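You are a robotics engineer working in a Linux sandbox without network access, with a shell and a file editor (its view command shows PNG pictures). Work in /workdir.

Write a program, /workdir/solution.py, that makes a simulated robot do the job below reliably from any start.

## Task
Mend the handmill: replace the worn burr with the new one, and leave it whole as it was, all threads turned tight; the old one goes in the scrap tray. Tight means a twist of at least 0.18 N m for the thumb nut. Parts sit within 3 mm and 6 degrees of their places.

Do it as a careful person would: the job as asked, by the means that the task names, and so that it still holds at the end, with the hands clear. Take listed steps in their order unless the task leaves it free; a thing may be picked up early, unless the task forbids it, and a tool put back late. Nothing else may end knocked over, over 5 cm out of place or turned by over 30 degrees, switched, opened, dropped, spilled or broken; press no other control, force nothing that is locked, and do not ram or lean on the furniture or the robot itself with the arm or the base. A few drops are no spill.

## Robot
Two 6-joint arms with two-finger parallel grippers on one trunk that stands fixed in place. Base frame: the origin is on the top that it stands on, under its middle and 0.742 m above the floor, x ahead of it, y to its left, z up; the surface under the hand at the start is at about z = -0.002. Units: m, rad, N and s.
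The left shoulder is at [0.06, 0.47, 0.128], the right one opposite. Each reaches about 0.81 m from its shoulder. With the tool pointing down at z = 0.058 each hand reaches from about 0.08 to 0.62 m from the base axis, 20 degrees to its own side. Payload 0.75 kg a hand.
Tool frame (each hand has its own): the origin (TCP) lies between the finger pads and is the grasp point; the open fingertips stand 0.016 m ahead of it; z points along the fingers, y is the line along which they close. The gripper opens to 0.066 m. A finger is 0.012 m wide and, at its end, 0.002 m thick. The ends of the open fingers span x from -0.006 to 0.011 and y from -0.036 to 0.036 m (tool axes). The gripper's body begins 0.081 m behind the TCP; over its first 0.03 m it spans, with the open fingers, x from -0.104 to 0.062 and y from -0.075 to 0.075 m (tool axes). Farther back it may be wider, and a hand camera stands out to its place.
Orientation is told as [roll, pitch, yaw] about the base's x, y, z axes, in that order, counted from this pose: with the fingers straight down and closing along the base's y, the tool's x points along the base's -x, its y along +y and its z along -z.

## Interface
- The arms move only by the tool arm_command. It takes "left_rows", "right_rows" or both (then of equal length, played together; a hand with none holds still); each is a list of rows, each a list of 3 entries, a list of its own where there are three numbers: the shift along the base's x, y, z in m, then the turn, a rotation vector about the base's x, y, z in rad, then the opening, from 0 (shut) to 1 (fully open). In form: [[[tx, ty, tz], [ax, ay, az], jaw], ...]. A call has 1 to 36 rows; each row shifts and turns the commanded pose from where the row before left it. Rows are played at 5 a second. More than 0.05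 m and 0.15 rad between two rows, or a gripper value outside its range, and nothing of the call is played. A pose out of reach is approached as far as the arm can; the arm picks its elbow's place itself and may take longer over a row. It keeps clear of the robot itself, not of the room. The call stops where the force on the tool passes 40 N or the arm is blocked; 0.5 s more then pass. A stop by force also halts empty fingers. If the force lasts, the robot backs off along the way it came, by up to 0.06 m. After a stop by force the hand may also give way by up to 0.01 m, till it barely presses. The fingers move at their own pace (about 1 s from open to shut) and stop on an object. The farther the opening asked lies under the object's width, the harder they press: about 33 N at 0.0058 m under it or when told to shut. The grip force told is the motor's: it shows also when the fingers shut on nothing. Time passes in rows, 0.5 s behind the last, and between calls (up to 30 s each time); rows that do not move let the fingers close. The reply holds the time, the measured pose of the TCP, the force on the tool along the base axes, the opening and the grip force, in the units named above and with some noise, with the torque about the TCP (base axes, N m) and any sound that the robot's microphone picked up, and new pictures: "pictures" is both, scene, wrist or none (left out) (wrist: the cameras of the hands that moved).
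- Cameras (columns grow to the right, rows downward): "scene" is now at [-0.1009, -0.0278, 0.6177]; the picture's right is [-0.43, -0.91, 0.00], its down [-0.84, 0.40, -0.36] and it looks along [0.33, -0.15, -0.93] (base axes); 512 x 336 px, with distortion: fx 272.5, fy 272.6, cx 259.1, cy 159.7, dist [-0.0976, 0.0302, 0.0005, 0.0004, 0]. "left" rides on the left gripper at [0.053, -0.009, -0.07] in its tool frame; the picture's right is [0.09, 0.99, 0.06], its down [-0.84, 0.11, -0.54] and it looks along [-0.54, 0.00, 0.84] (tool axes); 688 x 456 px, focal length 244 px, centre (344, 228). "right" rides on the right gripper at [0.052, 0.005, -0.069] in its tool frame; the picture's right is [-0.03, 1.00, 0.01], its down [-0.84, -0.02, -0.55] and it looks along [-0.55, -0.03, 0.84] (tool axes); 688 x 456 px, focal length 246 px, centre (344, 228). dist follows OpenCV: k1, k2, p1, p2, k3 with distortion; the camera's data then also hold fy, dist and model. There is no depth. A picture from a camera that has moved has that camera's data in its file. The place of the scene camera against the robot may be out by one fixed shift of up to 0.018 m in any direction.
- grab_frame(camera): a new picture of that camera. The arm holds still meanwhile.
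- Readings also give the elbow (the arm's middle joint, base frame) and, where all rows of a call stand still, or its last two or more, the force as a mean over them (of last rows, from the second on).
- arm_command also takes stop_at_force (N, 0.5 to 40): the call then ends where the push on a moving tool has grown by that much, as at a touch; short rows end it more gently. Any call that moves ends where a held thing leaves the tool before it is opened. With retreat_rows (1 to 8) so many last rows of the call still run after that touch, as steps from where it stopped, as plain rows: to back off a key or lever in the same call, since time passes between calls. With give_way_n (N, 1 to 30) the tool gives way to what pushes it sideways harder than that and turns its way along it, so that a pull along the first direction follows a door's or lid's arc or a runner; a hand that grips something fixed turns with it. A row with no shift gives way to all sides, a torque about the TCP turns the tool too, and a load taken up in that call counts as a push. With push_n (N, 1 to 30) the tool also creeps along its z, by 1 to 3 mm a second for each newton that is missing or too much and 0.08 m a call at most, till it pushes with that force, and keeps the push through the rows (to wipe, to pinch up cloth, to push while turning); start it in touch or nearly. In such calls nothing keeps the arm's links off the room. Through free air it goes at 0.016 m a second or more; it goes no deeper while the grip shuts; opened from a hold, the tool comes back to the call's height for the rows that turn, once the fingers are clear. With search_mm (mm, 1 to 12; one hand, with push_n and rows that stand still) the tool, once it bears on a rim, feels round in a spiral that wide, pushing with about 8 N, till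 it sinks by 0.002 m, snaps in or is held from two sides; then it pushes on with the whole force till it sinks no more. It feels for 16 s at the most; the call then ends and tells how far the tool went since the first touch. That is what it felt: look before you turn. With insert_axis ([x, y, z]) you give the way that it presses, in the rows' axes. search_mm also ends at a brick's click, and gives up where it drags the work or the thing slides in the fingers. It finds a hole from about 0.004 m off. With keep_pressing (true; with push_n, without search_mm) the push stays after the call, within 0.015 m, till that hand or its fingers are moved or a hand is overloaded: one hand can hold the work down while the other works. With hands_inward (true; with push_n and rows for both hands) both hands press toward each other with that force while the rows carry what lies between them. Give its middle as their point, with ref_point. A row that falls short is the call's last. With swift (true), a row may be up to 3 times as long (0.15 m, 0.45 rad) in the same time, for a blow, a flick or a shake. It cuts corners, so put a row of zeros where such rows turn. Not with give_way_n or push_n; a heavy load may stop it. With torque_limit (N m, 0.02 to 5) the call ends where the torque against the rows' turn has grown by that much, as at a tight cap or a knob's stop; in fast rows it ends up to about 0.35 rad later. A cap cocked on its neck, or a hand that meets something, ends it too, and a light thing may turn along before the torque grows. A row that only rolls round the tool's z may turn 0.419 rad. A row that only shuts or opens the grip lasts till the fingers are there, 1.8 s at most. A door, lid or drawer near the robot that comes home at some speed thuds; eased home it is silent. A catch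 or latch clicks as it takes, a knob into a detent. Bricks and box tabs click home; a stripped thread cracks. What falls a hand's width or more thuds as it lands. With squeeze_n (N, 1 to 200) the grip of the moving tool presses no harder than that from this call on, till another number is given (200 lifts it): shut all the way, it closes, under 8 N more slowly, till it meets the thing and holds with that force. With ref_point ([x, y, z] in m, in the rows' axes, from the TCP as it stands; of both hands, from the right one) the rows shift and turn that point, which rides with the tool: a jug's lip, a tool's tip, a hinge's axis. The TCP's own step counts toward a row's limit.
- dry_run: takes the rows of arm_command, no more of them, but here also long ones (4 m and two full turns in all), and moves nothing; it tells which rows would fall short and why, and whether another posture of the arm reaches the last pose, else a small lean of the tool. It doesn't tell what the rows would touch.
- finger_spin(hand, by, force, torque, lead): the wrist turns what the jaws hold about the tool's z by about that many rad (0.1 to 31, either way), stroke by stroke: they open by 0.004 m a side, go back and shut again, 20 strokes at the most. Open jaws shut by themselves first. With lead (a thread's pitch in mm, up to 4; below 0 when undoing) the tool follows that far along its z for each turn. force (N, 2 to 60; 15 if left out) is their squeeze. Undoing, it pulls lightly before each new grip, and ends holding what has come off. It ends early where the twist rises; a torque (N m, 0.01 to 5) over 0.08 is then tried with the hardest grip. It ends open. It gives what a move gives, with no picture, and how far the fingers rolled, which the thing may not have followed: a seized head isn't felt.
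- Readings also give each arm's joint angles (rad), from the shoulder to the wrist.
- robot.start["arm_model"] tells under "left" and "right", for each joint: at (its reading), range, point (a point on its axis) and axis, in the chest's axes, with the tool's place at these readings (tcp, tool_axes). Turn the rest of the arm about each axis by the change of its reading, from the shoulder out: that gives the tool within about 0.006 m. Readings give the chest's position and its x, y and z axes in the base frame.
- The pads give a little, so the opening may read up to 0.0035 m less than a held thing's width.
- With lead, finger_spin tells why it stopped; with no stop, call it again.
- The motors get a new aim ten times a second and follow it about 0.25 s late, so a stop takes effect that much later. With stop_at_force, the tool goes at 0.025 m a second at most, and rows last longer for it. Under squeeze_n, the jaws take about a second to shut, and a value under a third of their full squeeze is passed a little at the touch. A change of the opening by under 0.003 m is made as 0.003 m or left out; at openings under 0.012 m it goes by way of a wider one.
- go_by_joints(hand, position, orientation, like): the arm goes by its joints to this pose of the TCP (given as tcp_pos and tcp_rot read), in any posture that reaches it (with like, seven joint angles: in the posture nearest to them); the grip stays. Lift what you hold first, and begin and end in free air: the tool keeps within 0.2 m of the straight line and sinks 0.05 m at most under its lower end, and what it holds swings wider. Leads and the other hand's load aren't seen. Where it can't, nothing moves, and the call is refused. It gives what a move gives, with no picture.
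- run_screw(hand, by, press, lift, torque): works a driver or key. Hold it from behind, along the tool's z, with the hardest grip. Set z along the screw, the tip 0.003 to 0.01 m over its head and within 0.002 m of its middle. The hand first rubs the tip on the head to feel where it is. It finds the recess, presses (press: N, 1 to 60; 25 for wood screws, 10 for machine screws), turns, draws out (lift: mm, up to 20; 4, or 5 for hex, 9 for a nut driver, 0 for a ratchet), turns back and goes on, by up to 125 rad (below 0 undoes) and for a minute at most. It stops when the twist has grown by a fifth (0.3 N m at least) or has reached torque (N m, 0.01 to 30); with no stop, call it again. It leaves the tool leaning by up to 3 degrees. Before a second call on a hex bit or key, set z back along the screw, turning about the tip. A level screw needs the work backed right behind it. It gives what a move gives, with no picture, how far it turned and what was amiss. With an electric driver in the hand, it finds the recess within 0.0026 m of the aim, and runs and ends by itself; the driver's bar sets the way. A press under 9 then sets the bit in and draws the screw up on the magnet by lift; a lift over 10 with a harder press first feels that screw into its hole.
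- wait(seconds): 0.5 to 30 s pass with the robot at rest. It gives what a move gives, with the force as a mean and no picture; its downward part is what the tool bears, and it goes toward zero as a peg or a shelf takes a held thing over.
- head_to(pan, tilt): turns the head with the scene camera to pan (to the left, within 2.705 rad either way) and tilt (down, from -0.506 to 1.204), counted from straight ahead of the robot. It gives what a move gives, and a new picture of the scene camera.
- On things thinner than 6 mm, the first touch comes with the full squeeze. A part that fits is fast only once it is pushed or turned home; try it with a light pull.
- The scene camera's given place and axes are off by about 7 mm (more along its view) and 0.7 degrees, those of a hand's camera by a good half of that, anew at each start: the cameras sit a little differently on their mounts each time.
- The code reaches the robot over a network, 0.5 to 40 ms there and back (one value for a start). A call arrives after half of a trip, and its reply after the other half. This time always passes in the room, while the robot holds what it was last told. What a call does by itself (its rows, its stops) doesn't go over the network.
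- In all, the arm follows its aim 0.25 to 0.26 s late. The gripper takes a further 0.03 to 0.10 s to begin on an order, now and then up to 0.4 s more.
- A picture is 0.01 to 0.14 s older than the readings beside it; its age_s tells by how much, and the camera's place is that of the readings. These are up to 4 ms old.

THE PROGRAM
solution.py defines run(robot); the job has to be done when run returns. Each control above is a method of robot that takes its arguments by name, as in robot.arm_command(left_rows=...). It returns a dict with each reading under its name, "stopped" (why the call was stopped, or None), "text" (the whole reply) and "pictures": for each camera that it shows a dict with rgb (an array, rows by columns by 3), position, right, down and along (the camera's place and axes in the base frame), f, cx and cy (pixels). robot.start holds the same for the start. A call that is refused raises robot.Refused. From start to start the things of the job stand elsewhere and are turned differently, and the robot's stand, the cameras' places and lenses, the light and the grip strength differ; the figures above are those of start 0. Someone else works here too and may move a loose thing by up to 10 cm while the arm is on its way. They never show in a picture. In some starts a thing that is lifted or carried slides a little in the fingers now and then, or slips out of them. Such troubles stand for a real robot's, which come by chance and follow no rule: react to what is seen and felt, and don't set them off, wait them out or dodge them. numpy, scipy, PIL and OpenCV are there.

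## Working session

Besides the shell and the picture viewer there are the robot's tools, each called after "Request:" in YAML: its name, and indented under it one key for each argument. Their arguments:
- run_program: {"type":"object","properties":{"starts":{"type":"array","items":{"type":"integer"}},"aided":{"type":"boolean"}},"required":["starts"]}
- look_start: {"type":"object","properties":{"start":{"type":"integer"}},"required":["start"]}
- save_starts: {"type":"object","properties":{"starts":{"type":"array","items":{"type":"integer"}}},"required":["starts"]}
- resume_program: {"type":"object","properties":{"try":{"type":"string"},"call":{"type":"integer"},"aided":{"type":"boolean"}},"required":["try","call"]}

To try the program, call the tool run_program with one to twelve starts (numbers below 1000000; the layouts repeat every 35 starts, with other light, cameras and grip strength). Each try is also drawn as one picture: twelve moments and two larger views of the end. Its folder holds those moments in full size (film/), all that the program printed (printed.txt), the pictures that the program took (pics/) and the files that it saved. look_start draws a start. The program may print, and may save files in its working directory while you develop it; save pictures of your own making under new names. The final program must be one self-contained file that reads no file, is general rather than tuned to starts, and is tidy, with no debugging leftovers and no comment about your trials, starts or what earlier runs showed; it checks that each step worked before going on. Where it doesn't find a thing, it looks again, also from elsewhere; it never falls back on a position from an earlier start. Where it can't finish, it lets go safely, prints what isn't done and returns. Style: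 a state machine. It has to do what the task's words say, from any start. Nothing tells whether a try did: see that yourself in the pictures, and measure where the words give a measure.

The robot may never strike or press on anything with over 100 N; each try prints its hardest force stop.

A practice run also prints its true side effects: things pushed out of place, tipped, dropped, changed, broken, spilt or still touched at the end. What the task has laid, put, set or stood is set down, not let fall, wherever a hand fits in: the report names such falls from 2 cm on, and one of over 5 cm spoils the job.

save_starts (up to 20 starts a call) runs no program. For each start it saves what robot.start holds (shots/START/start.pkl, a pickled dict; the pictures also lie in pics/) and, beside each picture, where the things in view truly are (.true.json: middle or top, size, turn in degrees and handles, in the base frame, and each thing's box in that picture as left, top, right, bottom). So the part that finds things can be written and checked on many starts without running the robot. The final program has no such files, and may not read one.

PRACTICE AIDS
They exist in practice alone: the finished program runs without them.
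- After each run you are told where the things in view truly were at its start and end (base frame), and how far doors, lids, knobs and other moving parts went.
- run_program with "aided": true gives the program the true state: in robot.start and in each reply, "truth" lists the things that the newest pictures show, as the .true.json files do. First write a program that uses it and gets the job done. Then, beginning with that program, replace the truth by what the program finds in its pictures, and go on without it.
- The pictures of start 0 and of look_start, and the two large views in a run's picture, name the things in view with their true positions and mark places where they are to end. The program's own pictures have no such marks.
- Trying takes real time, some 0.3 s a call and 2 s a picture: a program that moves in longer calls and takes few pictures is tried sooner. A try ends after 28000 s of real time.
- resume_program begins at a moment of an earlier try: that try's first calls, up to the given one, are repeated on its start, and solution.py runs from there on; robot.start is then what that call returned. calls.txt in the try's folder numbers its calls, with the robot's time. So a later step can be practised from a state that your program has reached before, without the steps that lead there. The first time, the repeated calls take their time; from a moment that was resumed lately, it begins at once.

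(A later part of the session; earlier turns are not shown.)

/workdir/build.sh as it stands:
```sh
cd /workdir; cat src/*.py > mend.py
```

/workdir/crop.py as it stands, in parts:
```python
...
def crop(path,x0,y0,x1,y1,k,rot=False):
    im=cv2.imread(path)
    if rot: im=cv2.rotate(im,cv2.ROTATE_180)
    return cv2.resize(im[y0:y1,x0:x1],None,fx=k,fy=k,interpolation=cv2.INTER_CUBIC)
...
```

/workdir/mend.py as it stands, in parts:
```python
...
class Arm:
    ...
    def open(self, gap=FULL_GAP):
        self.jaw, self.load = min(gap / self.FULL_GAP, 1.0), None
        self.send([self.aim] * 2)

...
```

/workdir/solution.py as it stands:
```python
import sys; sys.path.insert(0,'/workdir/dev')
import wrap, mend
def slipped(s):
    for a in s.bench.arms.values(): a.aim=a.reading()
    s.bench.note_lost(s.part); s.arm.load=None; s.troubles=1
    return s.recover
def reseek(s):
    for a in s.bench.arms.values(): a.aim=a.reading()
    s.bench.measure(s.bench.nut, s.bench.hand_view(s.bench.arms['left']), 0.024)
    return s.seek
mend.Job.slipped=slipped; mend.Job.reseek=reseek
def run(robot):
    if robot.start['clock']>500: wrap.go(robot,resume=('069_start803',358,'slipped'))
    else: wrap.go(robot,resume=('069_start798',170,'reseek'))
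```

```bash
cd /workdir; sed -n 1,60p src/a_geom.py; cat src/d_arm.py
```

```text
"""Mends the handmill: takes it apart, swaps the worn burr for the new one and rebuilds it.

Things are found by fitting their outlines to the pictures. The mill is screwed down, so it
also serves as the reference against which the arms' readings are corrected.
"""
from collections import namedtuple
from contextlib import suppress
from dataclasses import dataclass, field, replace
from functools import cached_property
from itertools import islice, product

import cv2
import numpy as np
from scipy.spatial.transform import Rotation

MM = 0.001
DOWN = np.diag([-1.0, 1.0, -1.0])
norm = np.linalg.norm


# ---------------------------------------------------------------------------- poses

def frame(axes=np.eye(3), origin=(0, 0, 0)):
    pose = np.eye(4)
    pose[:3, :3], pose[:3, 3] = axes, origin
    return pose


def shift(x=0.0, y=0.0, z=0.0):
    return frame(origin=(x, y, z))


def turn(x=0.0, y=0.0, z=0.0):
    return frame(cv2.Rodrigues(np.array([x, y, z], float))[0])


def inverse(pose):
    return frame(pose[:3, :3].T, -pose[:3, :3].T @ pose[:3, 3])


def apply(pose, points):
    return np.asarray(points) @ pose[:3, :3].T + pose[:3, 3]


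def squared_up(columns):
    u, _, v = np.linalg.svd(np.transpose(columns))
    return u @ v


def offset(pose, start):
    """Turn and shift, along the outer axes, that lead from start to pose."""
    spin = Rotation.from_matrix(pose[:3, :3] @ start[:3, :3].T).as_rotvec()
    return np.r_[spin, pose[:3, 3] - start[:3, 3]]


def moved(start, step):
    return frame(turn(*step[:3])[:3, :3] @ start[:3, :3], start[:3, 3] + step[3:])


def heading(pose):
# ---------------------------------------------------------------------------- the arms

class Link:
    """The robot, and its newest readings."""

    def __init__(self, robot):
        self.robot, self.readings = robot, robot.start

    def call(self, control, **arguments):
        try:
            reply = getattr(self.robot, control)(**arguments)
        except self.robot.Refused as refusal:
            raise Trouble(f"the robot refused {control}: {refusal}") from refusal
        if "left_tcp_pos" in reply:
            self.readings = reply
        return reply

    def picture(self, camera):
        return self.call("grab_frame", camera=camera)["pictures"][camera]


class Chain:
    """The six joints of an arm."""

    JOINTS = [0, 1, 3, 4, 5, 6]

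    def __init__(self, start, side):
        model = start["arm_model"][side]
        chest = frame(squared_up(start["chest axes"]), start["chest position"])
        self.at, self.limits, points, axes = (np.array(model[key], float)[self.JOINTS]
                                              for key in ("at", "range", "point", "axis"))
        self.points = apply(chest, points)
        self.axes = axes / norm(axes, axis=1, keepdims=True) @ chest[:3, :3].T
        self.tool = chest @ frame(squared_up(model["tool_axes"]), model["tcp"])
        self.limits += [0.07, -0.07]
        self.limits[2, 0], self.limits[3], self.limits[4, 0] = 0.45, (-1.6, 1.6), 0.25

    def forward(self, q):
        """The tool's pose, and how it turns and shifts with each joint."""
        pose, axes, points = np.eye(4), [], []
        for axis, point, angle in zip(self.axes, self.points, q - self.at):
            axes.append(pose[:3, :3] @ axis)
            points.append(apply(pose, point))
            swing = cv2.Rodrigues(axis * angle)[0]
            pose = pose @ frame(swing, point - swing @ point)
        pose = pose @ self.tool
        return pose, np.hstack([axes, np.cross(axes, pose[:3, 3] - points)]).T

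    def bearing(self, point):
        return np.arctan2(point[1] - self.points[0, 1], point[0] - self.points[0, 0])

    def solve(self, pose, near=None):
        """Joint angles that give the pose, whatever their limits, or None."""
        if near is None:
            bearing = self.bearing(apply(pose, [0, 0, -0.2]))
            roll, sense = wrap(bearing - np.arctan2(-pose[0, 1], pose[1, 1])), self.axes[0, 2]
            near = [sense * bearing, 0.2, 1.6, 0, 1.2, sense * roll]
        q = np.array(near, float)
        for _ in range(25):
            reached, slopes = self.forward(q)
            miss = offset(pose, reached)
            if norm(miss) < 2e-5:
                return q
            step = np.linalg.solve(slopes.T @ slopes + 1e-6 * np.eye(6), slopes.T @ miss)
            q += step / max(1, 2 * abs(step).max())
        return None

    def slack(self, q):
        return np.minimum(q - self.limits[:, 0], self.limits[:, 1] - q).min()

    def allows(self, q, slack=0.0):
        return q is not None and self.slack(q) > slack

    def error_modes(self, q):
        """Ways in which the tool may lie off its reading: stand, joint zeros and sag."""
        pose, slopes = self.forward(q)
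        lever = pose[:3, 3] - self.points[1]
        return np.hstack([0.005 * np.hstack([np.eye(3), np.cross(np.eye(3), lever)]).T,
                          0.003 * np.eye(6)[:, 3:], 0.03 * slopes, 0.03 * slopes[:, 1:5] * slopes[5, 1:5]])


Stance = namedtuple("Stance", "side load q modes")
Sighting = namedtuple("Sighting", "stance reading mount eye noise")


class Calibration:
    """The mill's pose and size and the errors of the arms' readings, learnt together from
    every sighting of the mill by Gaussian process regression."""

    MILL_SPREAD = np.array([0.03, 0.03, 0.03, 0.15, 0.05])
    LOCAL_SPREAD = np.array([0.003] * 3 + [0.0007] * 3)

    def __init__(self):
        self.start_at(frame())

    def start_at(self, mill):
        self.mill, self.unit = mill, MM
        self.sightings, self.weights, self.change = [], [], np.zeros(5)

    def likeness(self, a, b):
        if a.side != b.side:
            return np.zeros((6, 6))
        near = np.exp(-2 * norm(a.q - b.q) ** 2) * (1 if a.load is b.load else 0.3)
        return a.modes @ b.modes.T + np.diag(near * self.LOCAL_SPREAD ** 2)

    def error(self, stance):
        return sum((self.likeness(stance, seen.stance) @ weight
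                    for seen, weight in zip(self.sightings, self.weights)), np.zeros(6))

    def add(self, arm, eye, weight):
        """Takes in that the arm's camera was found at a pose in the mill's frame."""
        noise = np.linalg.inv(weight / 2 + np.eye(6)) + np.diag([0.001 ** 2] * 3 + [0.0002 ** 2] * 3)
        self.sightings = self.sightings[:40] + self.sightings[40:][-40:]
        self.sightings.append(Sighting(arm.stance(arm.joints()), arm.reading(), arm.camera,
                                       frame(eye[:3, :3], eye[:3, 3] / self.unit), noise))
        joint = np.block([[self.likeness(a.stance, b.stance) + (a is b) * a.noise
                           for b in self.sightings] for a in self.sightings])
        for _ in range(2):
            errors, levers = map(np.concatenate, zip(*map(self.shown_error, self.sightings)))
            spread = levers * self.MILL_SPREAD
            weights = np.linalg.solve(joint + spread @ spread.T, errors - levers @ self.change)
            change = -self.MILL_SPREAD * (spread.T @ weights)
            x, y, z, yaw, growth = change - self.change
            self.mill, self.unit = moved(self.mill, np.array([0, 0, yaw, x, y, z])), self.unit * np.exp(growth)
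            self.weights, self.change = weights.reshape(-1, 6), change

    def shown_error(self, seen):
        """The error of the reading that a sighting shows, and how it hangs on the mill's
        place, heading and size."""
        eye = self.mill @ frame(seen.eye[:3, :3], seen.eye[:3, 3] * self.unit)
        tool = eye @ inverse(seen.mount)
        return offset(tool, seen.reading), np.c_[
            np.eye(6)[:, 3:], np.r_[0, 0, 1, np.cross([0, 0, 1], (tool - self.mill)[:3, 3])],
            np.r_[0, 0, 0, (eye - self.mill)[:3, 3]]]


class Arm:
    """One arm. Its joints are soft and stick, so each is aimed a little beyond its goal: by the
    friction's play in the way it has to go, and by a bias that is learnt from where it ends."""

    FULL_GAP = 0.066
    PLAY = np.array([0.004, 0.009, 0.004, 0.0015, 0.0015, 0.002])

    def __init__(self, link, side, calibration):
        self.link, self.side, self.calibration = link, side, calibration
        self.chain = Chain(link.robot.start, side)
        self.aim = self.reading()
        self.bias = np.array([0, -0.008, -0.01, 0, 0.004, 0])
        self.jaw = 1.0
        self.load = None
        self.camera = None
        self.place_camera(link.robot.start["pictures"][side])

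    def tells(self, what):
        return np.array(self.link.readings[f"{self.side}_{what}"], float)

    def reading(self):
        return frame(Rotation.from_euler("xyz", self.tells("tcp_rot")).as_matrix() @ DOWN,
                     self.tells("tcp_pos"))

    def gap(self):
        return float(self.tells("finger_gap"))

    def twist(self):
        """The torque with which the tool turns what it holds about its z."""
        return -self.tells("moment") @ self.reading()[:3, 2]

    def borne(self):
        """Whether the tool is pushed up by more than the joints' friction could feign."""
        return self.tells("ft_force")[2] > 12

    def joints(self):
        told = self.tells("joint angles")[Chain.JOINTS]
        fine = self.chain.solve(self.reading(), told)
        return told if fine is None else fine

    def stance(self, q):
        return Stance(self.side, self.load, q, self.chain.error_modes(q))

    def pose(self):
        """Where the tool truly is."""
        return moved(self.reading(), self.calibration.error(self.stance(self.joints())))

    def posture(self, pose, near=None):
        """Joint readings at which the tool truly is at the pose, or None."""
        q = self.chain.solve(pose) if near is None else near
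        for _ in range(3):
            if q is not None:
                q = self.chain.solve(moved(pose, -self.calibration.error(self.stance(q))), q)
        return q if self.chain.allows(q) else None

    def place_camera(self, picture):
        """Finds the camera's pose on the tool from the open fingers in its picture."""
        view = View(picture, inverse(self.reading()) @ camera_pose(picture))
        aside = span(0.016, MM)
        poses = variations(frame(), view.pose, 0, 0, 0, aside, aside, span(0.03, 2 * MM))
        fit = view.fit(Body(placed(FingerEdges(self.FULL_GAP))), frame(), view.pose,
                       [0.007] * 3 + [0.008] * 3, poses, tries=5)
        if fit.quality > 0.7:
            self.camera = inverse(fit.pose) @ view.pose

    def send(self, poses, swing=0.148, **options):
        """Plays tool poses as rows that turn by swing at most. True if a stop that was asked for ended them."""
        aims = []
        for start, end in zip([self.aim] + poses, poses):
            whole = offset(end, start)
            count = int(max(norm(whole[:3]) / swing, norm(whole[3:]) / 0.04)) + 1
            aims += [moved(start, whole * (row + 1) / count) for row in range(count)]
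        for first in range(0, len(aims), 36):
            batch = aims[first:first + 36]
            steps = [offset(end, start) for start, end in zip([self.aim] + batch, batch)]
            rows = [[step[3:].tolist(), step[:3].tolist(), float(self.jaw)] for step in steps]
            reply = self.link.call("arm_command", **{f"{self.side}_rows": rows}, **options)
            why = reply["stopped"] or ("out of reach" if "out of reach" in reply["text"] else "")
            self.aim = self.reading() if why else batch[-1]
            if self.load and ("left the tool" in why or self.gap() < 0.1 * MM * self.load.hold.width):
                raise Slipped(f"the {self.load.name} slipped out of the fingers")
            if why and "asked" not in why:
                raise Hindered(f"the {self.side} arm was held up: {why}")
            if why:
                return True
        return False

    def drive(self, path, learn=True):
        """Leads the joints along a path."""
        ways = np.clip((path[-1] - self.joints()) / 0.0015, -1, 1)
        aims = np.array(path) + self.bias + self.PLAY * ways
        self.send([self.chain.forward(q)[0] for q in aims])
        if learn and not self.borne():
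            miss = np.clip(path[-1] - self.joints(), -0.03, 0.03)
            self.bias = np.clip(self.bias + miss * np.clip(abs(miss) / 0.01, 0.3, 0.8), -0.07, 0.07)

    def glide(self, goal, step=0.006, learn=True):
        """Moves the tool in a straight line, by about step m a row."""
        start, q = self.reading(), self.joints()
        last = self.posture(goal, q)
        if last is None:
            raise Hindered(f"the {self.side} arm cannot reach there")
        whole = offset(self.chain.forward(last)[0], start)
        count = int(max(norm(whole[3:]) / step, norm(whole[:3]) / 0.06)) + 2
        path = [self.chain.solve(moved(start, whole * share), q + share * (last - q))
                for share in np.arange(1, count + 1) / count]
        self.drive([q for q in path if q is not None], learn)

    def settle(self, goal, within=1.2 * MM, height=1.7 * MM):
        """Glides until the tool, or the foot of what it holds, is that near to its goal."""
        point = self.load.pose if self.load else frame()
        for _ in range(7):
            self.glide(goal)
            miss = offset(goal @ point, self.pose() @ point)
            if self.borne() or norm(miss[3:] / [within, within, height]) < 1 and norm(miss[:3]) < 0.015:
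                return

    def touch_down(self, start, reach=0.06):
        """Lowers the tool in small steps from a pose until something holds it back, and eases off."""
        self.settle(start, height=2.5 * MM)
        for depth in np.arange(0.005, reach, 0.0025):
            self.glide(shift(z=-depth) @ start, 0.003, learn=False)
            if self.borne() or self.pose()[2, 3] > start[2, 3] - depth + 0.005:
                return self.glide(self.pose(), learn=False)
        raise Trouble(f"the {self.side} hand feels nothing under it")

    def pull(self):
        """Pulls up, a little more each time, until what the fingers grip either follows or clearly holds
        the hand back. True if it follows; else the hand goes down again."""
        low = self.pose()
        for rise in 0.011, 0.016, 0.021:
            self.glide(shift(z=rise) @ low, learn=False)
            if self.pose()[2, 3] > low[2, 3] + 0.007:
                return True
            if self.tells("ft_force")[2] < -10:
                break
        self.glide(low, learn=False)
        return False

    def wiggle(self, goal):
        """Presses the load toward a goal of the tool, circling and twisting less and less."""
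        foot, q = goal @ self.load.pose, self.joints()
        path = [self.posture(moved(foot, share * np.array([0, 0, 0.06 * np.sin(0.7 * row), 0.004 * np.cos(row),
                                                           0.004 * np.sin(row), 0])) @ inverse(self.load.pose), q)
                for row, share in enumerate(np.linspace(1, 0, 20))]
        self.drive([q for q in path if q is not None], learn=False)

    def open(self, gap=FULL_GAP):
        self.jaw, self.load = min(gap / self.FULL_GAP, 1.0), None
        self.send([self.aim] * 2)

    def shut(self):
        self.jaw = 0.0
        self.send([self.aim] * 2)

    def roll(self, angle):
        self.send([self.aim @ turn(z=angle / 2), self.aim @ turn(z=angle)], swing=0.405)

    def screw(self, axis, angle, rise=0.0, step=0.145, **options):
        """Turns the tool about the z of a pose, and rises along it."""
        axis = inverse(self.pose()) @ axis
        shares = np.linspace(0, 1, int(abs(angle) / step) + 2)[1:]
        return self.send([self.aim @ axis @ shift(z=rise * share) @ turn(z=angle * share) @ inverse(axis)
                          for share in shares], **options)
```

```bash
cd /workdir && sh build.sh && cp mend.py solution.py && cp mend.py /tmp/mend_072.py && awk 'length>120' solution.py | wc -l; python3 -m pyflakes solution.py 2>&1 | head; grep -n "open(\|import " solution.py | grep -v "arm.open\|def open"; grep -n -i "start [0-9]\|run [0-9]\|trial\|debug\|TODO\|truth" solution.py
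```

```text
0
python3.13: No module named pyflakes
6:from collections import namedtuple
7:from contextlib import suppress
8:from dataclasses import dataclass, field, replace
9:from functools import cached_property
10:from itertools import islice, product
12:import cv2
13:import numpy as np
14:from scipy.spatial.transform import Rotation
```

Request:
run_program:
  starts: [770,771,772,773,774,775,776,777,778,779,780,781]

```text
start 770: the program ran to its end; ended at 966 s after 533 calls; force stops 0; side effects: none; picture: runs/072_start770/film.png
truly, at the start (base frame, m): new burr middle [0.119, -0.178, 0.005], turned -20.0 degrees; runner with its shaft middle [0.205, 0.031, 0.129], turned -94.0 degrees; brass hopper middle [0.205, 0.031, 0.11], turned -94.0 degrees; crank middle [0.203, -0.01, 0.18], turned -94.0 degrees; thumb nut middle [0.205, 0.031, 0.181], turned -42.0 degrees; scrap tray top [0.039, -0.295, 0.002], turned -98.0 degrees; leaflet middle [0.471, 0.281, 0.127], turned -105.0 degrees; sealed herb jar middle [0.525, -0.231, 0.072], turned -132.0 degrees; sealed herb jar middle [0.537, -0.362, 0.072], turned -65.0 degrees; scrap tray middle [0.039, -0.295, 0.009], turned -98.0 degrees
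truly, at the end (base frame, m): runner with its shaft middle [0.205, 0.032, 0.129], turned -92.0 degrees; brass hopper middle [0.206, 0.03, 0.11], turned -95.0 degrees; crank middle [0.203, -0.008, 0.182], turned -93.0 degrees; thumb nut middle [0.205, 0.031, 0.18], turned -28.0 degrees; worn burr middle [0.04, -0.294, 0.008], turned -165.0 degrees; scrap tray top [0.039, -0.295, 0.002], turned -98.0 degrees; leaflet middle [0.471, 0.281, 0.127], turned -105.0 degrees; scrap tray middle [0.039, -0.295, 0.009], turned -98.0 degrees; sealed herb jar middle [0.537, -0.362, 0.072], turned -65.0 degrees; sealed herb jar middle [0.525, -0.231, 0.072], turned -132.0 degrees; sealed herb jar middle [0.536, -0.525, 0.072], turned -113.0 degrees
Trouble: the hopper is not where it was.
The thumb nut took a twist of 0.35 N m.
The handmill is mended.

start 771: the program ran to its end; ended at 1076 s after 621 calls; force stops 0; side effects: none; picture: runs/072_start771/film.png
truly, at the start (base frame, m): new burr middle [0.355, -0.324, 0.004], turned -52.0 degrees; runner with its shaft middle [0.149, 0.002, 0.125], turned -83.0 degrees; brass hopper middle [0.149, 0.002, 0.106], turned -83.0 degrees; crank middle [0.154, -0.036, 0.176], turned -83.0 degrees; thumb nut middle [0.149, 0.002, 0.174], turned -83.0 degrees; scrap tray top [0.248, -0.15, 0.001], turned 95.0 degrees; leaflet middle [0.347, 0.38, 0.124], turned -72.0 degrees; sealed herb jar middle [0.511, -0.354, 0.07], turned -41.0 degrees; scrap tray middle [0.248, -0.15, 0.008], turned 95.0 degrees; sealed herb jar middle [0.544, -0.17, 0.07], turned -96.0 degrees; sealed herb jar middle [0.561, -0.497, 0.07], turned -56.0 degrees
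truly, at the end (base frame, m): runner with its shaft middle [0.149, 0.003, 0.125], turned -82.0 degrees; brass hopper middle [0.149, 0.001, 0.106], turned -84.0 degrees; crank middle [0.154, -0.036, 0.176], turned -84.0 degrees; thumb nut middle [0.149, 0.002, 0.174], turned -149.0 degrees; worn burr middle [0.249, -0.15, 0.007], turned -59.0 degrees; scrap tray top [0.248, -0.15, 0.001], turned 95.0 degrees; leaflet middle [0.347, 0.38, 0.124], turned -72.0 degrees; sealed herb jar middle [0.511, -0.354, 0.07], turned -41.0 degrees; scrap tray middle [0.248, -0.15, 0.008], turned 95.0 degrees
Trouble: the thumb nut has not caught its thread.
The thumb nut took a twist of 0.32 N m.
The handmill is mended.

start 772: the program ran to its end; ended at 1202 s after 673 calls; force stops 0; side effects: none; picture: runs/072_start772/film.png
truly, at the start (base frame, m): new burr middle [0.135, -0.15, 0.003], turned -140.0 degrees; runner with its shaft middle [0.122, 0.082, 0.124], turned -91.0 degrees; brass hopper middle [0.122, 0.082, 0.105], turned -91.0 degrees; crank middle [0.121, 0.042, 0.174], turned -91.0 degrees; thumb nut middle [0.122, 0.082, 0.174], turned 164.0 degrees; scrap tray top [0.01, -0.249, 0.001], turned -85.0 degrees; leaflet middle [0.418, 0.331, 0.136], turned -102.0 degrees; sealed herb jar middle [0.473, -0.173, 0.069], turned -133.0 degrees; sealed herb jar middle [0.494, -0.297, 0.069], turned -86.0 degrees; scrap tray middle [0.01, -0.249, 0.007], turned -85.0 degrees
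truly, at the end (base frame, m): runner with its shaft middle [0.122, 0.082, 0.124], turned -90.0 degrees; brass hopper middle [0.123, 0.081, 0.105], turned 69.0 degrees; crank middle [0.121, 0.044, 0.175], turned -92.0 degrees; thumb nut middle [0.122, 0.082, 0.173], turned -111.0 degrees; worn burr middle [0.009, -0.244, 0.007], turned 134.0 degrees; scrap tray top [0.01, -0.249, 0.001], turned -85.0 degrees; leaflet middle [0.419, 0.331, 0.136], turned -102.0 degrees; sealed herb jar middle [0.468, -0.438, 0.069], turned -101.0 degrees; sealed herb jar middle [0.494, -0.297, 0.069], turned -86.0 degrees; scrap tray middle [0.01, -0.249, 0.007], turned -85.0 degrees; sealed herb jar middle [0.473, -0.173, 0.069], turned -133.0 degrees
Trouble: the hopper slipped out of the fingers.
Trouble: the thumb nut is not where it was.
The thumb nut took a twist of 0.32 N m.
The handmill is mended.

start 773: the program ran to its end; ended at 918 s after 511 calls; force stops 0; side effects: none; picture: runs/072_start773/film.png
truly, at the start (base frame, m): new burr middle [0.22, -0.175, 0.005], turned 123.0 degrees; runner with its shaft middle [0.172, 0.054, 0.125], turned -85.0 degrees; brass hopper middle [0.172, 0.054, 0.106], turned -85.0 degrees; crank middle [0.175, 0.016, 0.176], turned -85.0 degrees; thumb nut middle [0.172, 0.054, 0.174], turned -85.0 degrees; scrap tray top [0.063, -0.291, 0.002], turned -95.0 degrees; leaflet middle [0.351, 0.312, 0.14], turned -81.0 degrees; sealed herb jar middle [0.581, -0.134, 0.073], turned -47.0 degrees; sealed herb jar middle [0.581, -0.284, 0.073], turned -80.0 degrees; scrap tray middle [0.063, -0.291, 0.009], turned -95.0 degrees; sealed herb jar middle [0.577, -0.408, 0.073], turned -34.0 degrees
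truly, at the end (base frame, m): runner with its shaft middle [0.172, 0.055, 0.125], turned -84.0 degrees; brass hopper middle [0.172, 0.053, 0.106], turned -87.0 degrees; crank middle [0.175, 0.017, 0.176], turned -85.0 degrees; thumb nut middle [0.172, 0.054, 0.174], turned -32.0 degrees; worn burr middle [0.063, -0.292, 0.008], turned -180.0 degrees; scrap tray top [0.063, -0.291, 0.002], turned -95.0 degrees; leaflet middle [0.351, 0.312, 0.14], turned -81.0 degrees; scrap tray middle [0.063, -0.291, 0.009], turned -95.0 degrees
The thumb nut took a twist of 0.32 N m.
The handmill is mended.

start 774: the program ran to its end; ended at 1234 s after 734 calls; force stops 0; side effects: none; picture: runs/072_start774/film.png
truly, at the start (base frame, m): new burr middle [0.236, -0.143, 0.003], turned -72.0 degrees; runner with its shaft middle [0.15, -0.031, 0.132], turned -96.0 degrees; brass hopper middle [0.15, -0.031, 0.112], turned -96.0 degrees; crank middle [0.146, -0.073, 0.184], turned -96.0 degrees; thumb nut middle [0.15, -0.031, 0.185], turned -26.0 degrees; scrap tray top [0.243, -0.382, 0.001], turned 81.0 degrees; sealed herb jar middle [0.463, -0.328, 0.074], turned -103.0 degrees; sealed herb jar middle [0.466, -0.458, 0.074], turned -111.0 degrees; scrap tray middle [0.243, -0.382, 0.008], turned 81.0 degrees; leaflet middle [0.426, 0.259, 0.124], turned -94.0 degrees; sealed herb jar middle [0.437, -0.582, 0.074], turned -81.0 degrees
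truly, at the end (base frame, m): runner with its shaft middle [0.15, -0.031, 0.132], turned -103.0 degrees; brass hopper middle [0.15, -0.031, 0.112], turned -96.0 degrees; crank middle [0.135, 0.178, 0.02], turned -80.0 degrees; thumb nut middle [0.195, 0.192, 0.005], turned -28.0 degrees; worn burr middle [0.246, -0.382, 0.007], turned -118.0 degrees; scrap tray top [0.243, -0.382, 0.001], turned 81.0 degrees; scrap tray middle [0.243, -0.382, 0.008], turned 81.0 degrees; leaflet middle [0.426, 0.259, 0.124], turned -94.0 degrees; sealed herb jar middle [0.463, -0.328, 0.074], turned -103.0 degrees; sealed herb jar middle [0.466, -0.458, 0.074], turned -111.0 degrees; sealed herb jar middle [0.437, -0.582, 0.074], turned -81.0 degrees
Trouble: the new burr has slid in the fingers.
Trouble: the runner is not where it was.
Trouble: the crank does not sit on the shaft.
Trouble: the crank does not sit on the shaft.
Trouble: the crank does not sit on the shaft.
Trouble: the crank does not sit on the shaft.
Trouble: the crank does not sit on the shaft.
Trouble: the crank does not sit on the shaft.
Trouble: the crank does not sit on the shaft.
Trouble: the crank does not sit on the shaft.
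Trouble: the crank does not sit on the shaft.
Not done: putting the crank on the mill; it is on the table.
Not done: putting the thumb nut on the mill; it is on the table.

start 775: the program ran to its end; ended at 972 s after 543 calls; force stops 0; side effects: none; picture: runs/072_start775/film.png
truly, at the start (base frame, m): new burr middle [0.148, -0.167, 0.005], turned 56.0 degrees; runner with its shaft middle [0.2, 0.046, 0.127], turned -94.0 degrees; brass hopper middle [0.2, 0.046, 0.108], turned -94.0 degrees; crank middle [0.197, 0.007, 0.179], turned -94.0 degrees; thumb nut middle [0.2, 0.046, 0.176], turned -94.0 degrees; scrap tray top [0.076, -0.285, 0.003], turned -89.0 degrees; sealed herb jar middle [0.527, -0.231, 0.07], turned -117.0 degrees; leaflet middle [0.469, 0.243, 0.14], turned -77.0 degrees; sealed herb jar middle [0.51, -0.351, 0.07], turned -49.0 degrees; scrap tray middle [0.076, -0.285, 0.01], turned -89.0 degrees; sealed herb jar middle [0.508, -0.472, 0.07], turned -106.0 degrees
truly, at the end (base frame, m): runner with its shaft middle [0.199, 0.046, 0.127], turned -92.0 degrees; brass hopper middle [0.2, 0.045, 0.108], turned -120.0 degrees; crank middle [0.197, 0.007, 0.178], turned -94.0 degrees; thumb nut middle [0.2, 0.046, 0.176], turned 2.0 degrees; worn burr middle [0.077, -0.285, 0.009], turned 46.0 degrees; scrap tray top [0.076, -0.285, 0.003], turned -89.0 degrees; leaflet middle [0.469, 0.243, 0.14], turned -77.0 degrees; scrap tray middle [0.076, -0.285, 0.01], turned -89.0 degrees; sealed herb jar middle [0.51, -0.351, 0.07], turned -49.0 degrees; sealed herb jar middle [0.508, -0.472, 0.07], turned -106.0 degrees; sealed herb jar middle [0.527, -0.231, 0.07], turned -117.0 degrees
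Trouble: the hopper slipped out of the fingers.
The thumb nut took a twist of 0.34 N m.
The handmill is mended.

start 776: the program ran to its end; ended at 1010 s after 589 calls; force stops 0; side effects: none; picture: runs/072_start776/film.png
truly, at the start (base frame, m): new burr middle [0.164, -0.35, -0.001], turned 33.0 degrees; runner with its shaft middle [0.138, 0.082, 0.123], turned -86.0 degrees; brass hopper middle [0.138, 0.082, 0.104], turned -86.0 degrees; crank middle [0.141, 0.041, 0.173], turned -86.0 degrees; thumb nut middle [0.138, 0.082, 0.175], turned 106.0 degrees; scrap tray top [0.226, -0.162, -0.004], turned 126.0 degrees; leaflet middle [0.337, 0.392, 0.128], turned -90.0 degrees; sealed herb jar middle [0.521, -0.115, 0.068], turned -54.0 degrees; scrap tray middle [0.226, -0.162, 0.003], turned 126.0 degrees; sealed herb jar middle [0.51, -0.259, 0.068], turned -79.0 degrees; sealed herb jar middle [0.532, -0.391, 0.068], turned -70.0 degrees
truly, at the end (base frame, m): runner with its shaft middle [0.137, 0.082, 0.123], turned -84.0 degrees; brass hopper middle [0.139, 0.08, 0.104], turned -86.0 degrees; crank middle [0.14, 0.042, 0.175], turned -86.0 degrees; thumb nut middle [0.138, 0.082, 0.173], turned -29.0 degrees; worn burr middle [0.23, -0.164, 0.003], turned 15.0 degrees; scrap tray top [0.226, -0.162, -0.004], turned 126.0 degrees; leaflet middle [0.337, 0.392, 0.128], turned -90.0 degrees; scrap tray middle [0.226, -0.162, 0.003], turned 126.0 degrees; sealed herb jar middle [0.532, -0.391, 0.068], turned -70.0 degrees; sealed herb jar middle [0.51, -0.259, 0.068], turned -79.0 degrees
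Trouble: the crank does not sit on the shaft.
The thumb nut took a twist of 0.33 N m.
The handmill is mended.

start 777: the program ran to its end; ended at 929 s after 529 calls; force stops 0; side effects: none; picture: runs/072_start777/film.png
truly, at the start (base frame, m): new burr middle [0.176, -0.15, -0.002], turned 157.0 degrees; runner with its shaft middle [0.199, 0.04, 0.122], turned -95.0 degrees; brass hopper middle [0.199, 0.04, 0.102], turned -95.0 degrees; crank middle [0.196, -0.001, 0.172], turned -95.0 degrees; thumb nut middle [0.199, 0.04, 0.173], turned -23.0 degrees; scrap tray top [0.122, -0.304, -0.004], turned 169.0 degrees; leaflet middle [0.462, 0.359, 0.13], turned -105.0 degrees; sealed herb jar middle [0.519, -0.224, 0.063], turned -68.0 degrees; scrap tray middle [0.122, -0.304, 0.003], turned 169.0 degrees; sealed herb jar middle [0.545, -0.363, 0.063], turned -90.0 degrees
truly, at the end (base frame, m): runner with its shaft middle [0.199, 0.04, 0.122], turned -94.0 degrees; brass hopper middle [0.199, 0.038, 0.102], turned -96.0 degrees; crank middle [0.196, 0.001, 0.174], turned -94.0 degrees; thumb nut middle [0.199, 0.04, 0.172], turned -85.0 degrees; worn burr middle [0.115, -0.301, 0.002], turned 15.0 degrees; scrap tray top [0.122, -0.301, -0.004], turned 170.0 degrees; leaflet middle [0.462, 0.359, 0.13], turned -105.0 degrees; scrap tray middle [0.122, -0.301, 0.003], turned 170.0 degrees; sealed herb jar middle [0.545, -0.363, 0.063], turned -90.0 degrees
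Trouble: the new burr is not where it was.
The thumb nut took a twist of 0.32 N m.
The handmill is mended.

start 778: the program ran to its end; ended at 954 s after 552 calls; force stops 0; side effects: none; picture: runs/072_start778/film.png
truly, at the start (base frame, m): new burr middle [0.268, -0.23, 0.0], turned 1.0 degrees; runner with its shaft middle [0.159, 0.011, 0.129], turned -86.0 degrees; brass hopper middle [0.159, 0.011, 0.109], turned -86.0 degrees; crank middle [0.161, -0.03, 0.184], turned -86.0 degrees; thumb nut middle [0.159, 0.011, 0.181], turned -86.0 degrees; scrap tray top [0.098, -0.28, -0.002], turned -19.0 degrees; leaflet middle [0.362, 0.355, 0.133], turned -72.0 degrees; sealed herb jar middle [0.516, -0.177, 0.067], turned -77.0 degrees; sealed herb jar middle [0.563, -0.332, 0.067], turned -81.0 degrees; scrap tray middle [0.098, -0.28, 0.005], turned -19.0 degrees; sealed herb jar middle [0.566, -0.471, 0.067], turned -100.0 degrees
truly, at the end (base frame, m): runner with its shaft middle [0.159, 0.011, 0.129], turned -85.0 degrees; brass hopper middle [0.159, 0.01, 0.109], turned -86.0 degrees; crank middle [0.162, -0.03, 0.183], turned -86.0 degrees; thumb nut middle [0.159, 0.011, 0.181], turned 39.0 degrees; worn burr middle [0.098, -0.281, 0.004], turned 45.0 degrees; scrap tray top [0.098, -0.28, -0.002], turned -19.0 degrees; leaflet middle [0.362, 0.355, 0.133], turned -72.0 degrees; scrap tray middle [0.098, -0.28, 0.005], turned -19.0 degrees
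The thumb nut took a twist of 0.33 N m.
The handmill is mended.

start 779: the program ran to its end; ended at 907 s after 499 calls; force stops 0; side effects: none; picture: runs/072_start779/film.png
truly, at the start (base frame, m): new burr middle [0.041, -0.261, 0.003], turned 120.0 degrees; runner with its shaft middle [0.187, 0.062, 0.125], turned -87.0 degrees; brass hopper middle [0.187, 0.062, 0.106], turned -87.0 degrees; crank middle [0.189, 0.022, 0.176], turned -87.0 degrees; thumb nut middle [0.187, 0.062, 0.176], turned -128.0 degrees; scrap tray top [0.205, -0.163, 0.0], turned 175.0 degrees; scrap tray middle [0.205, -0.163, 0.007], turned 175.0 degrees; leaflet middle [0.482, 0.288, 0.121], turned -91.0 degrees; sealed herb jar middle [0.545, -0.15, 0.069], turned -97.0 degrees; sealed herb jar middle [0.547, -0.288, 0.069], turned -78.0 degrees; sealed herb jar middle [0.548, -0.447, 0.069], turned -18.0 degrees
truly, at the end (base frame, m): runner with its shaft middle [0.187, 0.063, 0.125], turned -86.0 degrees; brass hopper middle [0.187, 0.062, 0.106], turned -88.0 degrees; crank middle [0.189, 0.024, 0.177], turned -87.0 degrees; thumb nut middle [0.187, 0.062, 0.175], turned 175.0 degrees; worn burr middle [0.205, -0.165, 0.007], turned 120.0 degrees; scrap tray top [0.205, -0.163, 0.0], turned 175.0 degrees; leaflet middle [0.482, 0.288, 0.121], turned -91.0 degrees; scrap tray middle [0.205, -0.163, 0.007], turned 175.0 degrees; sealed herb jar middle [0.548, -0.447, 0.069], turned -18.0 degrees; sealed herb jar middle [0.547, -0.288, 0.069], turned -78.0 degrees
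The thumb nut took a twist of 0.36 N m.
The handmill is mended.

start 780: the program ran to its end; ended at 949 s after 540 calls; force stops 0; side effects: none; picture: runs/072_start780/film.png
truly, at the start (base frame, m): new burr middle [0.129, -0.173, -0.002], turned 94.0 degrees; runner with its shaft middle [0.195, 0.096, 0.126], turned -85.0 degrees; brass hopper middle [0.195, 0.096, 0.106], turned -85.0 degrees; crank middle [0.198, 0.056, 0.18], turned -85.0 degrees; thumb nut middle [0.195, 0.096, 0.178], turned -85.0 degrees; scrap tray top [0.328, -0.102, -0.005], turned -121.0 degrees; sealed herb jar middle [0.575, -0.388, 0.061], turned -71.0 degrees; leaflet middle [0.401, 0.392, 0.116], turned -81.0 degrees; scrap tray middle [0.328, -0.102, 0.002], turned -121.0 degrees; sealed herb jar middle [0.563, -0.246, 0.061], turned -49.0 degrees
truly, at the end (base frame, m): runner with its shaft middle [0.195, 0.097, 0.126], turned -84.0 degrees; brass hopper middle [0.196, 0.095, 0.106], turned -86.0 degrees; crank middle [0.199, 0.056, 0.18], turned -85.0 degrees; thumb nut middle [0.195, 0.096, 0.178], turned -1.0 degrees; worn burr middle [0.332, -0.097, 0.002], turned -32.0 degrees; scrap tray top [0.328, -0.102, -0.005], turned -121.0 degrees; leaflet middle [0.401, 0.392, 0.116], turned -81.0 degrees
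Trouble: the hopper slipped out of the fingers.
The thumb nut took a twist of 0.32 N m.
The handmill is mended.

start 781: the program ran to its end; ended at 990 s after 577 calls; force stops 0; side effects: none; picture: runs/072_start781/film.png
truly, at the start (base frame, m): new burr middle [0.216, -0.125, 0.001], turned -10.0 degrees; runner with its shaft middle [0.192, 0.041, 0.123], turned -89.0 degrees; brass hopper middle [0.192, 0.041, 0.104], turned -89.0 degrees; crank middle [0.192, 0.002, 0.174], turned -89.0 degrees; thumb nut middle [0.192, 0.041, 0.172], turned -89.0 degrees; scrap tray top [0.173, -0.305, -0.002], turned -97.0 degrees; leaflet middle [0.434, 0.389, 0.119], turned -72.0 degrees; scrap tray middle [0.173, -0.305, 0.005], turned -97.0 degrees; sealed herb jar middle [0.556, -0.178, 0.067], turned -66.0 degrees; sealed herb jar middle [0.576, -0.325, 0.067], turned -84.0 degrees; sealed herb jar middle [0.547, -0.433, 0.067], turned -73.0 degrees
truly, at the end (base frame, m): runner with its shaft middle [0.191, 0.041, 0.123], turned -88.0 degrees; brass hopper middle [0.192, 0.04, 0.104], turned -90.0 degrees; crank middle [0.192, 0.003, 0.174], turned -89.0 degrees; thumb nut middle [0.192, 0.041, 0.172], turned -160.0 degrees; worn burr middle [0.175, -0.306, 0.005], turned -13.0 degrees; scrap tray top [0.173, -0.305, -0.002], turned -97.0 degrees; leaflet middle [0.434, 0.389, 0.119], turned -72.0 degrees; scrap tray middle [0.173, -0.305, 0.005], turned -97.0 degrees; sealed herb jar middle [0.547, -0.433, 0.067], turned -73.0 degrees
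Trouble: the crank does not sit on the shaft.
The thumb nut took a twist of 0.32 N m.
The handmill is mended.
```

```bash
cd /workdir; cat runs/0{41,46,47,56,57,59,63,72}_*/printed.txt | grep Trouble | sort | uniq -c | sort -rn; python3 - <<'E'
import os
for r,lo,hi in ('072_start774',420,900),:
    p=sorted(f for f in os.listdir(f'runs/{r}/pics') if f.endswith('png') and not f.startswith('000'))
    c=[l.split() for l in open(f'runs/{r}/calls.txt') if 'grab' in l or 'head_to' in l]
    print(len(p),len(c),[(a[:5],b[0]) for a,b in zip(p,c) if lo<int(a[:3])<hi])
E
```

```text
     14 Trouble: the crank does not sit on the shaft.
     12 Trouble: the hopper is not where it was.
     10 Trouble: the fingers missed the worn burr.
      9 Trouble: there is no way to grip the crank.
      9 Trouble: the right arm cannot reach there.
      9 Trouble: the hopper is not to be seen.
      9 Trouble: the fingers missed the thumb nut.
      8 Trouble: the hopper slipped out of the fingers.
      7 Trouble: the new burr is not where it was.
      7 Trouble: the crank slipped out of the fingers.
      6 Trouble: the runner is not where it was.
      4 Trouble: the runner slipped out of the fingers.
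      4 Trouble: the crank is not where it was.
      2 Trouble: the thumb nut slipped out of the fingers.
      2 Trouble: the runner has slid in the fingers.
      2 Trouble: the right arm was held up: out of reach.
      2 Trouble: the crank is not on its seat.
      1 Trouble: the worn burr slipped out of the fingers.
      1 Trouble: the thumb nut is not where it was.
      1 Trouble: the thumb nut has slid in the fingers.
      1 Trouble: the thumb nut has not caught its thread.
      1 Trouble: the runner is not on its seat.
      1 Trouble: the runner is not between the fingers.
      1 Trouble: the new burr slipped out of the fingers.
      1 Trouble: the new burr has slid in the fingers.
      1 Trouble: the crank did not stay where it was put.
121 121 [('424_r', '382'), ('431_r', '388'), ('437_r', '394'), ('440_r', '397'), ('445_r', '402'), ('455_r', '411'), ('462_r', '418'), ('468_r', '424'), ('474_l', '430'), ('479_l', '434'), ('485_l', '440'), ('492_l', '447'), ('497_l', '452'), ('503_l', '458'), ('512_l', '466'), ('517_l', '471'), ('520_l', '474'), ('530_l', '484'), ('537_l', '491'), ('545_l', '498'), ('557_l', '510'), ('560_l', '513'), ('565_l', '518'), ('569_l', '522'), ('577_l', '530'), ('580_l', '533'), ('587_l', '539'), ('592_l', '544'), ('600_l', '552'), ('603_l', '555'), ('608_l', '560'), ('620_l', '571'), ('630_l', '581'), ('633_l', '584'), ('638_l', '589'), ('644_l', '595'), ('658_l', '608'), ('661_l', '611'), ('669_l', '619'), ('676_l', '626'), ('685_l', '635'), ('689_l', '638'), ('696_l', '645'), ('701_l', '650'), ('714_l', '663'), ('717_l', '666'), ('722_l', '671'), ('731_l', '679'), ('738_l', '686'), ('741_l', '689'), ('746_l', '694'), ('754_l', '702'), ('766_l', '714'), ('770_l', '717'), ('771_s', '718'), ('775_l', '722')]
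```

```bash
cd /workdir && python3 -c "
from PIL import Image
n=['462_right','468_right','512_left','537_left','545_left','557_left']
im=Image.new('RGB',(688*2,456*3))
for i,k in enumerate(n): im.paste(Image.open(f'runs/072_start774/pics/{k}.png'),(688*(i%2),456*(i//2)))
im.save('/tmp/a.png')"; sed -n 484,535p runs/072_start774/calls.txt | tr '\n' ';'
```

```text
484 848.6 s grab_frame;485 852.3 s arm_command;486 856.0 s arm_command;487 856.9 s arm_command;488 858.3 s arm_command;489 859.4 s arm_command;490 860.5 s arm_command;491 860.6 s grab_frame;492 861.9 s arm_command;493 862.9 s arm_command;494 863.8 s arm_command;495 864.7 s arm_command;496 866.9 s arm_command;497 868.0 s arm_command;498 868.0 s grab_frame;499 869.2 s arm_command;500 870.1 s arm_command;501 871.0 s arm_command;502 872.0 s arm_command;503 872.9 s arm_command;504 873.8 s arm_command;505 875.8 s arm_command;506 876.7 s arm_command;507 877.9 s arm_command;508 878.6 s arm_command;509 880.3 s arm_command;510 880.3 s grab_frame;511 882.7 s arm_command;512 883.6 s arm_command;513 883.6 s grab_frame;514 885.0 s arm_command;515 886.4 s arm_command;516 887.3 s arm_command;517 888.5 s arm_command;518 888.5 s grab_frame;519 889.7 s arm_command;520 891.6 s arm_command;521 892.8 s arm_command;522 892.8 s grab_frame;523 894.1 s arm_command;524 896.1 s arm_command;525 900.6 s arm_command;526 901.7 s arm_command;527 902.6 s arm_command;528 903.3 s arm_command;529 905.3 s arm_command;530 905.3 s grab_frame;531 910.9 s arm_command;532 911.9 s arm_command;533 911.9 s grab_frame;534 916.5 s arm_command;535 917.8 s arm_command;
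```

View /tmp/a.png

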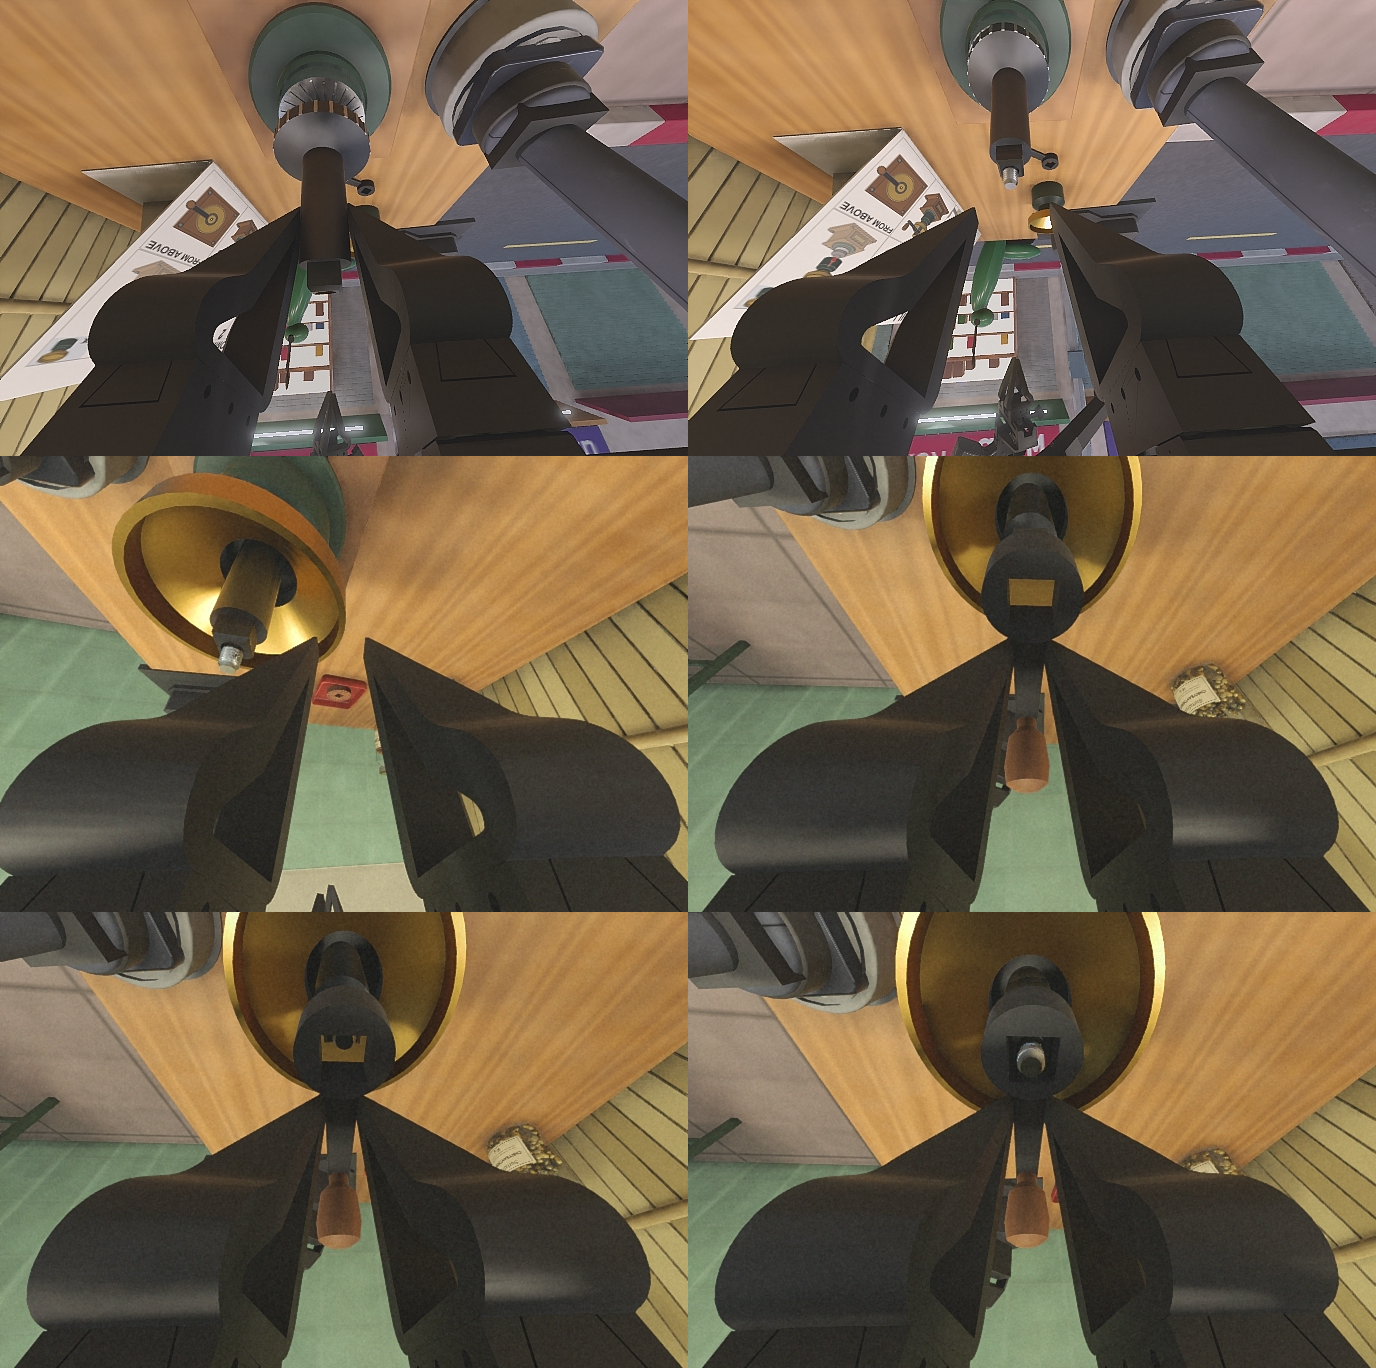

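```bash
cd /workdir && python3 -c "
from PIL import Image, ImageDraw
import os
n=[f for f in sorted(os.listdir('runs/072_start774/pics')) if f.endswith('left.png') and 537<=int(f[:3])<=766]
im=Image.new('RGB',(240*6,240*6))
for i,k in enumerate(n[:36]):
    c=Image.open(f'runs/072_start774/pics/{k}').crop((265,40,425,200)).resize((240,240),Image.LANCZOS).point(lambda v:min(255,int(255*(v/160)**0.7))); ImageDraw.Draw(c).text((2,2),k[:3],fill='white'); im.paste(c,(240*(i%6),240*(i//6)))
im.save('/tmp/a.png')"; grep -A32 "MOUNT crank" runs/069_start793/trace.txt | cut -c1-200
```

```text
421 MOUNT crank clock 758.0 cpu 92 wall 705
425    settle 1 [-0.1  0.8 -1.1 -0.2  0.2 -0.6]
426    crank in a hand q0.76 d [-0.8 -3.1 -1.6  0.1 -0.  -0. ] [31.  -0.1 11.1] r[-179.7  -11.5  179.8] ERR [0.5 0.4 0.6] yaw 0 tilt 0/0
426    slide crank [-4.8  0.4 -2.5  1.5 -0.   3. ]
427    settle 1 [-1.5  0.6 -2.3 -0.6  0.1 -1.8]
428    push [-1.7  0.3 -7.6 -1.3  0.9  2.1] F [-0.9 -1.   1.1] h 173.1
430    settle 2 [ 1.9  3.2  0.3 -0.9  0.9  0.3]
431    crank in a hand q0.74 d [ 1.5  0.3 -0.6  0.   0.   0.1] [31.  -0.1 11. ] r[-179.8  -11.6  179.8] ERR [0.9 0.2 0.5] yaw 0 tilt 0/0
431    slide crank [-4.2  1.9 -2.   1.5 -0.   3. ]
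433    settle 2 [-3.9  1.3 -1.7 -0.2  0.   1.6]
434    push [-4.1 -1.  -0.3  0.2 -0.2  1.7] F [ 0.6 -1.3  0.5] h 162.6
434 ALIGN crank clock 778.0 cpu 93 wall 725
435    screw False q6 -0.419 twist 0.06 gap 0.0126 [27.1 -0.  -9.8] [0.1 2.7 1. ]
436    screw False q6 -0.359 twist -0.05 gap 0.0126 [26.9  0.5 -9.9] [-0.2  1.5  4.4]
436 EASE crank clock 779.7 cpu 93 wall 729
437    screw False q6 -0.327 twist -0.02 gap 0.0126 [28.2  0.5 -8.9] [-1.8  4.3 -0.1]
438    crank in a hand q0.80 d [ 3.6  0.6 -4.2  0.1  0.1  0.3] [31.  -0.  10.7] r[-179.8  -11.8 -179.9] ERR [0.4 0.  0.4] yaw 1 tilt 6/6
438    slide crank [-2.9  5.4  2.1  1.6 -0.1  2.8]
438 RELEASE crank clock 781.5 cpu 93 wall 735
439    push [ 1.9 -1.2 -0.   0.5 -0.6 -0.1] F [ 0.6 -3.6  1. ] h 163.1
441 CHECK crank clock 786.2 cpu 93 wall 740
442    crank on the mill q0.78 d [ 9.9 -1.8 -3.4  0.   0.9  0.2] [-1.1 -0.1  1.6] r[0.3 6.4 1.2] ERR [0.7 0.1 0. ] yaw 1 tilt 6/6
442 CHOOSE crank clock 786.2 cpu 95 wall 742
442 APPROACH thumb nut clock 786.2 cpu 95 wall 742
446    thumb nut on the table q0.74 d [-5.2  3.1  0.2  1.1  0.1  0.2] [194.2 207.   -5.2] r[ 0.2  0.2 80.3] ERR [ 0.2  0.2 -1.8] yaw -2 tilt 0/0
446 TAKE thumb nut clock 801.6 cpu 97 wall 752
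447    settle 1 [ 1.6 -6.2 -0.4  0.2 -0.1 -1.4]
449    thumb nut on the table q0.75 d [ 2.2 -3.  -0.   0.2  0.   0.3] [194.4 207.1  -4.9] r[ 0.1  0.1 80.3] ERR [ 0.3  0.3 -1.5] yaw -2 tilt 0/0
450    settle 1 [ 3.1  1.8 -4.2 -0.6  0.5 -0.5]
451    shut 0.0277 29.8
451 LIFT thumb nut clock 806.9 cpu 97 wall 756
452    push [ 6.5  5.3 -3.6 -1.4  0.9 -1.5] F [-0.5  0.1 -3.3] h 37.7
453    settle 1 [-1.1  2.8 -2.8 -0.7 -0.1 -0.2]
```

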